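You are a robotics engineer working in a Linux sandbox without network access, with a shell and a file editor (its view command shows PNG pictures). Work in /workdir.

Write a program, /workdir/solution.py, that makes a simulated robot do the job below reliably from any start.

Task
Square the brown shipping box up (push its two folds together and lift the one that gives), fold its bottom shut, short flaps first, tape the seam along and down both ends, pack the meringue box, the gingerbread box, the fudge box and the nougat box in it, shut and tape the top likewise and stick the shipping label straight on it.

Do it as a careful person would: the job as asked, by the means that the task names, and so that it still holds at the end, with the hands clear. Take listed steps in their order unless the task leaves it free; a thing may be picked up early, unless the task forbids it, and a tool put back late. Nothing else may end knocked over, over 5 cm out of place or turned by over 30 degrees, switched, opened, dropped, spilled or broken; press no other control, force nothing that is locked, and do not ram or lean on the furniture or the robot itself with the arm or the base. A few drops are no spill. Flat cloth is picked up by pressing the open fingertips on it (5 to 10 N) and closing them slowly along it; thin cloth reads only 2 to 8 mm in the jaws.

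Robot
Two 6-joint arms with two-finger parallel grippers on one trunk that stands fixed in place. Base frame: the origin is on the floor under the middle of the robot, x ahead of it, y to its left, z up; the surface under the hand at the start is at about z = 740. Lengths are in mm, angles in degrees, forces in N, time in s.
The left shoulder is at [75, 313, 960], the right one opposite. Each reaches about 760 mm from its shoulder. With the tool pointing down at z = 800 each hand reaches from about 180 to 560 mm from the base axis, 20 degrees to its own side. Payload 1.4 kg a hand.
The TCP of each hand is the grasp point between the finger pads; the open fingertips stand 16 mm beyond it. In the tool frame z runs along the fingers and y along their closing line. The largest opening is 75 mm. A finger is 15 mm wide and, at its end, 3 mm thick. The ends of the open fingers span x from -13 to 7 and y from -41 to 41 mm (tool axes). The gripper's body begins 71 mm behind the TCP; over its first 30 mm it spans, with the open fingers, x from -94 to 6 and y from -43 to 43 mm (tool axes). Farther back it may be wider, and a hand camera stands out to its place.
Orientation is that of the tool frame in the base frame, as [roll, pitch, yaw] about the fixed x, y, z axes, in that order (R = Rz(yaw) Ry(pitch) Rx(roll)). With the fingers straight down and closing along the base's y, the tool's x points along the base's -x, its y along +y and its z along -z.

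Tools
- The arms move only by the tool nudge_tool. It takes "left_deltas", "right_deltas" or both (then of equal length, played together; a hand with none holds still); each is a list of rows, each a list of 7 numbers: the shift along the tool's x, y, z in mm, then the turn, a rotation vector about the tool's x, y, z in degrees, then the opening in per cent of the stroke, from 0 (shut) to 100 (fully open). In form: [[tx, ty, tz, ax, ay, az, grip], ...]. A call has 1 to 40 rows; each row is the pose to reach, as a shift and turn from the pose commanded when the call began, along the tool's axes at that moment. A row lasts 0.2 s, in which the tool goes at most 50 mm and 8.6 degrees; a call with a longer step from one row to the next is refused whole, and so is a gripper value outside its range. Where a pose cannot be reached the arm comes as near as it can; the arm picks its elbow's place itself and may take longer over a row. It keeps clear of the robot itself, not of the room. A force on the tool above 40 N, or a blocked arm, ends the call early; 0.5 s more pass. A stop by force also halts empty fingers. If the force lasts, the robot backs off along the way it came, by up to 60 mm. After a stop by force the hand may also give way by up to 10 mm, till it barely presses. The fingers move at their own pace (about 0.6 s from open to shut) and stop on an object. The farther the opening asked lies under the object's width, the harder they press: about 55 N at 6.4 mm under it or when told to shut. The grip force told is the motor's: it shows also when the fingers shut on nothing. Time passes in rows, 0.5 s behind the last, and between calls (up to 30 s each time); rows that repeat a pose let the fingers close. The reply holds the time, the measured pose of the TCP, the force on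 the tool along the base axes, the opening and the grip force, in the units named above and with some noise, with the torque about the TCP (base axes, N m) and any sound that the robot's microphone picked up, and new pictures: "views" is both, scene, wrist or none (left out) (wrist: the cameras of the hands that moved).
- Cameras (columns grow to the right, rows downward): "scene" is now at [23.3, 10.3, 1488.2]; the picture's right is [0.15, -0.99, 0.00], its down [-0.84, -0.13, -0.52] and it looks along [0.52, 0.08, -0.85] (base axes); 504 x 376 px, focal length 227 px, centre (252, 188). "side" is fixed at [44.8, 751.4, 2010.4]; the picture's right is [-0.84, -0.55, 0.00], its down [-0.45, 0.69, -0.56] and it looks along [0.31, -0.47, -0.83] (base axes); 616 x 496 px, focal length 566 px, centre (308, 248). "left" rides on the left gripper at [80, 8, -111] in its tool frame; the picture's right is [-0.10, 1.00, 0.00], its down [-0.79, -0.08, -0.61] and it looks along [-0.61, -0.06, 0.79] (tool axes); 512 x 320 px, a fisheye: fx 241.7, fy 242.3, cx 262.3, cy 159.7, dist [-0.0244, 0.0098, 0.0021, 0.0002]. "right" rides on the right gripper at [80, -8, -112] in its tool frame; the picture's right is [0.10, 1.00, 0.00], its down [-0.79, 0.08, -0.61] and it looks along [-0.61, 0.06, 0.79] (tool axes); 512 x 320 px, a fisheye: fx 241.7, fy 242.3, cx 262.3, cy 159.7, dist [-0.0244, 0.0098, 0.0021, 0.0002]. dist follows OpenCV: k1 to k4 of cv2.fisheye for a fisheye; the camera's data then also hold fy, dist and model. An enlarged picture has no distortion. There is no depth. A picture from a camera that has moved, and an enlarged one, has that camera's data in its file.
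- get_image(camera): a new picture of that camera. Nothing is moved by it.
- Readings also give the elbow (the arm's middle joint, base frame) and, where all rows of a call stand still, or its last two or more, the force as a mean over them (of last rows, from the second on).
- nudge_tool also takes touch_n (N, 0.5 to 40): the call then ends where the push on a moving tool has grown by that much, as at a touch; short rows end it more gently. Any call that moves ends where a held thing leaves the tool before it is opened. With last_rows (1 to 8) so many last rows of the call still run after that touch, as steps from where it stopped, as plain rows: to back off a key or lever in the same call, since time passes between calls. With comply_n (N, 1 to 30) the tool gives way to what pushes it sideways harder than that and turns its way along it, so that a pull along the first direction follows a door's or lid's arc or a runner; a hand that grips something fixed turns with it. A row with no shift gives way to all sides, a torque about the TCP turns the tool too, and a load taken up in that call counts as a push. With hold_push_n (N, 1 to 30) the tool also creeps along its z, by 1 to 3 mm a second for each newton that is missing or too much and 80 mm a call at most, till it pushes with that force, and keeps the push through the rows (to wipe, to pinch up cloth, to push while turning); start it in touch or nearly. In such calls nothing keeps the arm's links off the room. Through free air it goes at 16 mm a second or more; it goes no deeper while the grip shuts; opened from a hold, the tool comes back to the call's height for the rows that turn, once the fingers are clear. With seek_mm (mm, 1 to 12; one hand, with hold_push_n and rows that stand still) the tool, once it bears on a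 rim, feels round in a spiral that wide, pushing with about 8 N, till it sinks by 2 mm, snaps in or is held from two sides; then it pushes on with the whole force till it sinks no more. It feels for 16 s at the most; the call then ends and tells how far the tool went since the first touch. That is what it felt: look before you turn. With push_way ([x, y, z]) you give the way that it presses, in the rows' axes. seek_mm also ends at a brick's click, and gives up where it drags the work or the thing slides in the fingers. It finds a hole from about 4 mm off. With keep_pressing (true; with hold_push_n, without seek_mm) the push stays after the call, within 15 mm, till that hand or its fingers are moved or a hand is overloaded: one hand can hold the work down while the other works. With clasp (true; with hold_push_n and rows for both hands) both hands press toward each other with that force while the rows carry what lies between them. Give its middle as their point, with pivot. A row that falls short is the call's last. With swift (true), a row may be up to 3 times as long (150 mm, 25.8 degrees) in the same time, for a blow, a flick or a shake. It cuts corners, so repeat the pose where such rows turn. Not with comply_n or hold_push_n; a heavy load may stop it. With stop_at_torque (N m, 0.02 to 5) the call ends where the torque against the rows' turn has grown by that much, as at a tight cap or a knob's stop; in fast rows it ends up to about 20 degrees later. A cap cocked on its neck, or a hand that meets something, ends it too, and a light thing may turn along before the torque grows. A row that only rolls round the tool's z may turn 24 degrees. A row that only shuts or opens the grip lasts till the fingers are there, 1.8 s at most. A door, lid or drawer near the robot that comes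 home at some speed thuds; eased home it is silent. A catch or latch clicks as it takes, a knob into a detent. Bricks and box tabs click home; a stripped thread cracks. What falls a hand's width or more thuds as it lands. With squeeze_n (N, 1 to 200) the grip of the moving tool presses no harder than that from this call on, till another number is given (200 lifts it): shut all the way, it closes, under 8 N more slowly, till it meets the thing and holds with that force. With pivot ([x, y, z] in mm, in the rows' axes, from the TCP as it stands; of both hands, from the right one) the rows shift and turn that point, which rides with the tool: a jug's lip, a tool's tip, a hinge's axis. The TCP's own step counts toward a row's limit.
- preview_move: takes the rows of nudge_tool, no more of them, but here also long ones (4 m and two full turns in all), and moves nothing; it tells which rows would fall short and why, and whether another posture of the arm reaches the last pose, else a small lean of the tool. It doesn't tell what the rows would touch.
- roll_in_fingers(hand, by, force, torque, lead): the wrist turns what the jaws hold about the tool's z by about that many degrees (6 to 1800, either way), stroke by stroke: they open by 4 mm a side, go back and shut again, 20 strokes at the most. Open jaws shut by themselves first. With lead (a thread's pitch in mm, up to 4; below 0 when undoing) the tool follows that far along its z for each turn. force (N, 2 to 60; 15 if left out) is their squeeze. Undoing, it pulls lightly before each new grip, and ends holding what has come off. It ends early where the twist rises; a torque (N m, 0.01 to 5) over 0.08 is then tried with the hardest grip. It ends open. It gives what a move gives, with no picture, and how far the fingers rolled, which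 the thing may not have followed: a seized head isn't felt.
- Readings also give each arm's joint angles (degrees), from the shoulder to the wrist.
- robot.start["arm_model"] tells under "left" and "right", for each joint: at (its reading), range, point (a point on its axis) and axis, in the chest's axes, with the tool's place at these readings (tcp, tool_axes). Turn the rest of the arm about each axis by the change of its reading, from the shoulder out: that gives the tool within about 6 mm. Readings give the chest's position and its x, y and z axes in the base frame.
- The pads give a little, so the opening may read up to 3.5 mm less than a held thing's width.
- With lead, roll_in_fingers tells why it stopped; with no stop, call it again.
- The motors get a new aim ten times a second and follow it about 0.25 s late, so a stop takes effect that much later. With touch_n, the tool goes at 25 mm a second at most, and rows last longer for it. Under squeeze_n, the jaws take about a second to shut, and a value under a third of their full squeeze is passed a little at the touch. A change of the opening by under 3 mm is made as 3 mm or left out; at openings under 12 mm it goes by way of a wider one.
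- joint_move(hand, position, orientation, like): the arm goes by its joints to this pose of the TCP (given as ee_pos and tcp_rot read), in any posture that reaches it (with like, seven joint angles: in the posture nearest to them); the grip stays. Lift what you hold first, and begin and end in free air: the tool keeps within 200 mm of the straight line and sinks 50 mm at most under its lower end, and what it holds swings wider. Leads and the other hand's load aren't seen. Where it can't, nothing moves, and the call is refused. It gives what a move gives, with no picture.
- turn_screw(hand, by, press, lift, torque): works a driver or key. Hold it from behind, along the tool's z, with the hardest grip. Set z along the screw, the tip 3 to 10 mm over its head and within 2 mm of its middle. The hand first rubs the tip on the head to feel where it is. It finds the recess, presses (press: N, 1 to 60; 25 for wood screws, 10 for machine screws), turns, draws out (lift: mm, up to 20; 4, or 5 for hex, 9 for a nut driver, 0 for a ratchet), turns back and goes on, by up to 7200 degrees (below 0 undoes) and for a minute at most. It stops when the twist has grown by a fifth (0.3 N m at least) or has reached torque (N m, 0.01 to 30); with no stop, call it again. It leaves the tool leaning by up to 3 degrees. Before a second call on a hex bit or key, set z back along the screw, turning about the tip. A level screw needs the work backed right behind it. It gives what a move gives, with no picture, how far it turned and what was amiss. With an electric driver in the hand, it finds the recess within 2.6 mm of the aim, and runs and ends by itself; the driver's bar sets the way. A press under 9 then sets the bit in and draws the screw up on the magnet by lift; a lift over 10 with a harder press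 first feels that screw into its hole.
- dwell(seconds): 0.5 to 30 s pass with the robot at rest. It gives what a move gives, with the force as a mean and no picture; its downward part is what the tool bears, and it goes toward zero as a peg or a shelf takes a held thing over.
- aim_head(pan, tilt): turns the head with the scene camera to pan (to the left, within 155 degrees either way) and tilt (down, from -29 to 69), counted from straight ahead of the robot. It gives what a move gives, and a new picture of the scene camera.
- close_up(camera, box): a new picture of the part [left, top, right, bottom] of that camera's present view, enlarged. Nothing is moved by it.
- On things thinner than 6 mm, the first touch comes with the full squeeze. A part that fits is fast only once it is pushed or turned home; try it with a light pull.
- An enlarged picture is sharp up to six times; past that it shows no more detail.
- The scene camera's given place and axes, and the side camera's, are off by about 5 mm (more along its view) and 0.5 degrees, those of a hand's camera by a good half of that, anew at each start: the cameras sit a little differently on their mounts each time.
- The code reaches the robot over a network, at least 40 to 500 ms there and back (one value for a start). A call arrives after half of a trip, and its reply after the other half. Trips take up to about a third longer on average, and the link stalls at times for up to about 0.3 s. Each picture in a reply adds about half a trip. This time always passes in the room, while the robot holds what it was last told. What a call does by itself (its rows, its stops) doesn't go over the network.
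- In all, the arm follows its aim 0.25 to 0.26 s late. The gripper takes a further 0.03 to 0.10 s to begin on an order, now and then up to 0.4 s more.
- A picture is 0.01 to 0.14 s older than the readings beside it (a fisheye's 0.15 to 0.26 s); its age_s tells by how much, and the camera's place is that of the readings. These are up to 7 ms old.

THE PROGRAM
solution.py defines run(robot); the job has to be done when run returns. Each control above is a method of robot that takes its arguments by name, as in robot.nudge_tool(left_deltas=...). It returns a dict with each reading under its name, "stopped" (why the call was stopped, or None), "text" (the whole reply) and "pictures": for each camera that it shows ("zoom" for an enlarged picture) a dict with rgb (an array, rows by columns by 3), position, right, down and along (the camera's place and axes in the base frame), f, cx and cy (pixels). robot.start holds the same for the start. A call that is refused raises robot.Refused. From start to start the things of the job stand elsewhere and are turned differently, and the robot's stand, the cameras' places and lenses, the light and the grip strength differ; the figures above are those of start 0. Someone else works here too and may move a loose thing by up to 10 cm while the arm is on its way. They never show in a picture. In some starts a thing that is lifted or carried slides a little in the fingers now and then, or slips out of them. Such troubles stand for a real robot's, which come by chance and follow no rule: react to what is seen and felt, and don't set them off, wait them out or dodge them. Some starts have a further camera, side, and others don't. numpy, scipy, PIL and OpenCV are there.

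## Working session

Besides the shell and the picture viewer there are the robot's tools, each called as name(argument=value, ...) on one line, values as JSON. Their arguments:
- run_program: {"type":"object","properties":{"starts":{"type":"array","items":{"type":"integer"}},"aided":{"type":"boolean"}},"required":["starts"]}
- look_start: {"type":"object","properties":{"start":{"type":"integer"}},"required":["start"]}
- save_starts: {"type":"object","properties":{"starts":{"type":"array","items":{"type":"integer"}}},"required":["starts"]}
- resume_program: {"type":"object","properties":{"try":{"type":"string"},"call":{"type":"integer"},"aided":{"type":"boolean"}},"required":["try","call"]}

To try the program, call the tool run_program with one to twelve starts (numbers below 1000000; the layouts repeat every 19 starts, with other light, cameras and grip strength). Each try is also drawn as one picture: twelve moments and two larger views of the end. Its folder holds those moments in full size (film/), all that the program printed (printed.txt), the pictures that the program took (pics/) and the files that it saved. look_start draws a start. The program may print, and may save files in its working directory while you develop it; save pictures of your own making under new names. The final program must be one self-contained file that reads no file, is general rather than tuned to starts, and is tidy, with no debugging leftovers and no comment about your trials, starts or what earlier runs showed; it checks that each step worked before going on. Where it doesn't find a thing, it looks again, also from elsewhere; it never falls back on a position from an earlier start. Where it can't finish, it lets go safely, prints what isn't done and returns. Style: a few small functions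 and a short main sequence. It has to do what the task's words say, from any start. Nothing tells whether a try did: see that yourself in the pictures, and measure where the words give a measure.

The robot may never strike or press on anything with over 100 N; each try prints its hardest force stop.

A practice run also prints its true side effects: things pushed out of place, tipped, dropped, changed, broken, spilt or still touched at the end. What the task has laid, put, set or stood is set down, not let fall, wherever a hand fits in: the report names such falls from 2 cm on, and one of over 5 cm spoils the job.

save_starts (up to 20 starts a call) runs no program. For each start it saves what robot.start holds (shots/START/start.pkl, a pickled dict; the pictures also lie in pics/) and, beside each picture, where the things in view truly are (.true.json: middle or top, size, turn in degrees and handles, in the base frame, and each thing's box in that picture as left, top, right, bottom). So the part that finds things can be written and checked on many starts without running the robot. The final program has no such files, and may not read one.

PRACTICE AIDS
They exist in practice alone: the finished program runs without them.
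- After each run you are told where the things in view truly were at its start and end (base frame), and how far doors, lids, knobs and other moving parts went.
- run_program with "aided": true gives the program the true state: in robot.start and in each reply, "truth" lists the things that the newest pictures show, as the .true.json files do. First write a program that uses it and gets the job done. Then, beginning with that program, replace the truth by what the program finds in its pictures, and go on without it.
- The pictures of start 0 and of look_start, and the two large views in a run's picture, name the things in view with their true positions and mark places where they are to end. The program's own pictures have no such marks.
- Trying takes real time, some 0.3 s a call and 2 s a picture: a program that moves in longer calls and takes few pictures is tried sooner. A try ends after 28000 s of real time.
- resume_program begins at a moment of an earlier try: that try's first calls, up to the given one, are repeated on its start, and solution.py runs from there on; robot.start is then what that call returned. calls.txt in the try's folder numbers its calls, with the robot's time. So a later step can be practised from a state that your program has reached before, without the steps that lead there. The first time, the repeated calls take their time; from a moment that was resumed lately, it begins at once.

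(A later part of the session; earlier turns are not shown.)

```bash
cd /workdir; for s in 1 2 4 15; do echo "#### $s"; awk '/== 3/{f=1} f' runs/092_start$s/log.txt | grep -v "^search\|^touch" | sed 's/| bw.*| in/in/; s/| tips.*| F/F/' | cut -c1-200; done
```

```text
#### 1
== 3 exp call 16 t=6 16:04
--- 75 72 0 6
#25 start! in [433.0, 180.0, 823.0] -90.0 F [-1  1  1] [ 2 -1 -2]
#28 go 45 0 moved [39.6  1.9 -2. ] F [ 3.6  0.1 -7.2]! in [467.0, 180.0, 823.0] -89.0 F [-13   4   7] [ 1  0 -2]
#31 go -25 0 moved [-49.3   1.1   1.4] F [-3.5 -0.1 -4.7]! in [421.0, 185.0, 824.0] -88.0 F [ 9 -3  4] [ 2  0 -2]
#34 go 0 0 moved [ 3.1  3.7 -1.8] F [ 3.7 -0.6 -7.6]! in [421.0, 184.0, 826.0] -89.0 F [-10   5   7] [ 2 -1 -1]
#37 go 0 -45 moved [ 10.1 -40.   -0.1] F [ 0.6 -3.1 -6.5]! in [428.0, 160.0, 827.0] -88.0 F [-8 11  6] [ 1  0 -1]
#40 go 0 30 moved [ 2.9 59.3  1.6] F [ 0.1  2.8 -5.6]! in [427.0, 216.0, 823.0] -87.0 F [ 6 -8  6] [ 1 -1 -1]
--- 75 72 0 20
#51 start! in [428.0, 216.0, 824.0] -87.0 F [-1  1 15] [ 2 -2 -1]
#54 go 45 0 moved [ 5.  3. -2.] F [ 10.2   1.2 -24.2]! in [428.0, 216.0, 825.0] -87.0 F [-15   0  24] [ 1 -1  0]
#57 go -25 0 moved [-17.4  -4.5   0. ] F [ -7.2  -0.8 -16.9]! in [421.0, 216.0, 823.0] -87.0 F [10 -1 17] [ 1 -1 -1]
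#60 go 0 0 moved [8.9 4.1 1.2] F [  7.    0.5 -20.6]! in [422.0, 216.0, 824.0] -87.0 F [-12   1  19] [ 1 -2 -1]
#63 go 0 -45 moved [  2.3 -30.1   0.4] F [  2.2  -7.8 -21.6]! in [426.0, 194.0, 827.0] -86.0 F [-7 13 21] [ 1 -1  0]
#66 go 0 30 moved [ 0.6 40.9 -0.4] F [  1.8   8.8 -18.5]! in [430.0, 225.0, 823.0] -87.0 F [  2 -13  18] [ 1 -1 -1]
--- 75 90 0 12
#78 start! in [430.0, 225.0, 824.0] -87.0 F [ 4 -1  8] [ 1 -2  0]
UNREACH 1 left 5 [21.  84.8 13.  81.  91.1 25.2]
#81 go 45 0 moved [38.6  0.3 -0.7] F [  4.3   0.8 -11.7]! in [463.0, 224.0, 824.0] -87.0 F [-6 -3 12] [ 1 -1  1]
#84 go -25 0 moved [-55.3   2.5   0.6] F [ -4.4  -0.5 -11.4]! in [421.0, 230.0, 825.0] -89.0 F [12 -2 11] [ 1 -1 -1]
#87 go 0 0 moved [ 5.5  3.  -0.3] F [  4.8  -0.7 -12.2]! in [421.0, 228.0, 827.0] -89.0 F [-15   3  12] [ 1 -1  0]
#90 go 0 -45 moved [ 12.2 -38.1  -0.1] F [  0.9  -5.1 -12.1]! in [432.0, 202.0, 827.0] -89.0 F [-12  11  11] [ 1 -1  0]
#93 go 0 30 moved [ 0.6 34.7  2.6] F [  0.6   8.3 -11. ]! in [430.0, 228.0, 823.0] -89.0 F [  6 -13  11] [ 1 -1  0]
#### 2
== 3 exp call 15 t=6 16:04
--- 61 45 0 15
#24 start! in [312.0, 129.0, 824.0] -83.0 F [4 2 2] [ 3  2 11]
#27 go 45 0 moved [57.4  2.1 -1.9] F [-1.5 -0.7 -9.6]! in [312.0, 128.0, 825.0] -83.0 F [3 3 2] [-4 -4 12]
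STOP stopped in row 9 (right hand): the arm was blocked (hand on something outside); the commanded pose is now the measured one []
MISS exp stopped in row 9 (right hand): the arm was blocked (hand on something outside); the commanded pose is now the measured one
GAVE UP
== None withdraw call 29 t=42 16:05
#30 miss! in [310.0, 127.0, 826.0] -84.0 F [ 0 -1 -1] [ 0 -1  2]
#### 4
== 3 exp call 15 t=6 16:04
--- 0 90 0 10
#25 start! in [333.0, 30.0, 824.0] -90.0 F [3 2 2] [-4 -1  6]
#28 go 45 0 moved [47.8 -1.9 -1.1] F [ 2.9 -1.1 -9.5]! in [377.0, 27.0, 824.0] -89.0 F [4 2 2] [-12  -4   9]
#31 go -25 0 moved [-61.9  -2.7   1.4] F [-3.9 -0.3 -9.6]! in [322.0, 23.0, 824.0] -89.0 F [3 3 3] [11  3 10]
#34 go 0 0 moved [ 6.5 -1.9 -0.4] F [  4.2  -0.7 -10.3]! in [322.0, 23.0, 824.0] -89.0 F [4 3 2] [-11  -2  11]
#37 go 0 -45 moved [  8.6 -31.2  -0.3] F [ 1.2 -5.3 -9.2]! in [336.0, -4.0, 827.0] -92.0 F [3 2 2] [8 8 8]
#40 go 0 30 moved [-2.3 53.2 -0. ] F [  0.4   4.1 -10.3]! in [335.0, 44.0, 824.0] -91.0 F [2 2 1] [-10 -10  11]
--- 0 75 0 20
#51 start! in [335.0, 41.0, 827.0] -91.0 F [3 2 2] [-2 -3 16]
#54 go 45 0 moved [ 4.  -1.6 -2.6] F [  9.7  -0.9 -23. ]! in [335.0, 41.0, 827.0] -91.0 F [4 2 2] [-15  -2  23]
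#57 go -25 0 moved [-14.7   1.1   0.6] F [ -8.1   0.4 -16.3]! in [332.0, 41.0, 827.0] -91.0 F [2 1 1] [11  1 16]
#60 go 0 0 moved [9.6 0.2 1.5] F [  6.   -0.  -19.4]! in [332.0, 41.0, 827.0] -91.0 F [1 2 0] [-10  -2  20]
#63 go 0 -45 moved [  0.3 -27.   -2.2] F [  0.4  -8.8 -16.8]! in [342.0, 25.0, 827.0] -94.0 F [2 1 1] [ 3 10 16]
#66 go 0 30 moved [-1.1 30.9  2.4] F [ -0.    8.6 -21.3]! in [339.0, 45.0, 824.0] -93.0 F [3 2 1] [ -2 -10  20]
--- 40 82 0 12
#77 start! in [339.0, 45.0, 824.0] -93.0 F [2 2 0] [ 0 -1  6]
#80 go 45 0 moved [30.5  0.5 -1.7] F [  5.4  -0.5 -12.6]! in [367.0, 47.0, 825.0] -93.0 F [2 2 0] [-15  -5  12]
#83 go -25 0 moved [-37.8   2.4   1.5] F [ -5.4   0.2 -10.3]! in [337.0, 49.0, 826.0] -94.0 F [1 1 1] [ 6 -2 10]
#86 go 0 0 moved [ 6.9 -1.7 -0.4] F [  3.8  -1.  -11.9]! in [336.0, 49.0, 824.0] -93.0 F [2 0 1] [-8 -1 11]
#89 go 0 -45 moved [  0.5 -35.3  -0.6] F [  0.4  -5.3 -11. ]! in [345.0, 19.0, 827.0] -96.0 F [1 0 0] [ 6 10 10]
#92 go 0 30 moved [ 0.3 55.2  1.2] F [  0.4   4.9 -12.8]! in [346.0, 67.0, 824.0] -95.0 F [1 2 1] [ -7 -10  13]
#### 15
== 3 exp call 14 t=5 16:04
--- 61 45 0 15
#23 start! in [384.0, 127.0, 826.0] -90.0 F [ 3 -3 10] [-1 -1 -2]
#26 go 45 0 moved [53.6 -0.6 -0.6] F [ -0.7   0.1 -10. ]! in [385.0, 129.0, 824.0] -90.0 F [-4  3 11] [ 1  1 -2]
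#29 go -25 0 moved [-83.6  -4.4  -1.1] F [ -4.    0.2 -14. ]! in [387.0, 136.0, 824.0] -94.0 F [ 6 -3 12] [ 0  0 -3]
#32 go 0 0 moved [16.9 -0.4  1.4] F [  9.   -0.4 -18.5]! in [398.0, 133.0, 827.0] -94.0 F [-11   3  20] [ 1  0 -3]
#35 go 0 -45 moved [ 14.7 -35.    0.7] F [  0.5  -5.2 -14.5]! in [410.0, 106.0, 827.0] -91.0 F [-3 11 16] [ 2  0 -2]
#38 go 0 30 moved [-0.1 88.2 -1.5] F [ -1.3   1.5 -14.9]! in [410.0, 109.0, 823.0] -91.0 F [ 2 -2 12] [ 1  0 -3]
--- 0 60 90 15
#49 start! in [411.0, 107.0, 826.0] -91.0 F [-1  2 10] [ 2 -1 -1]
#52 go 45 0 moved [33.6  0.1 -1.7] F [  8.1   0.6 -16.9]! in [441.0, 105.0, 827.0] -91.0 F [-14   4  18] [ 1 -1 -1]
#55 go -25 0 moved [-45.8   2.3   1. ] F [ -8.2   0.7 -11.3]! in [404.0, 112.0, 827.0] -92.0 F [10 -4  9] [ 0  0 -2]
#58 go 0 0 moved [6.6 3.  0.4] F [  6.9   0.1 -16.4]! in [404.0, 112.0, 827.0] -92.0 F [-11   5  16] [ 1  0 -1]
#61 go 0 -45 moved [  0.2 -16.8  -0.1] F [  2.4  -7.7 -17.3]! in [408.0, 101.0, 827.0] -92.0 F [-7 15 17] [ 1  0 -2]
#64 go 0 30 moved [ 7.2 29.8 -1.6] F [  1.1   6.4 -12.9]! in [414.0, 123.0, 823.0] -91.0 F [  0 -10  12] [ 1 -1 -1]
--- 75 65 60 15
#75 start! in [414.0, 120.0, 827.0] -91.0 F [-2  2 11] [ 1  0 -1]
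#78 go 45 0 moved [ 6.3  2.  -7.4] F [ 11.5   0.6 -19.8]! in [414.0, 120.0, 827.0] -91.0 F [-14   5  19] [ 1 -1  0]
#81 go -25 0 moved [-13.2  -2.8   7.4] F [ -7.1   0.1 -12.6]! in [414.0, 120.0, 827.0] -91.0 F [ 9  0 14] [ 1 -1  0]
#84 go 0 0 moved [ 8.2  2.4 -1.7] F [  5.4   0.8 -15.5]! in [414.0, 120.0, 827.0] -91.0 F [-10   5  16] [ 0 -1  0]
#87 go 0 -45 moved [ -3.8 -10.    0.6] F [  1.4  -8.2 -17.4]! in [414.0, 120.0, 827.0] -91.0 F [-5 14 17] [ 1 -2  0]
#90 go 0 30 moved [ 3.3 15.5 -1.9] F [  2.6   7.4 -13.7]! in [414.0, 120.0, 827.0] -91.0 F [  1 -11  13] [ 1 -1  0]
```

```bash
cd /workdir && ls && wc -l src/*.py
```

```text
__pycache__
cache
exp
l.sh
m.sh
mk.sh
pics
runs
shots
solution.py
src
src_0
start0
tools
view
   94 src/a_geom.py
  118 src/b_vision.py
  507 src/c_robot.py
  113 src/d_a_things.py
  145 src/d_b_box.py
  168 src/e_square.py
   63 src/f_clasp.py
  133 src/g_flaps.py
  103 src/h_gun.py
  133 src/i_tape.py
   75 src/j_pack.py
   83 src/k_label.py
   57 src/m_main.py
 1792 total
```

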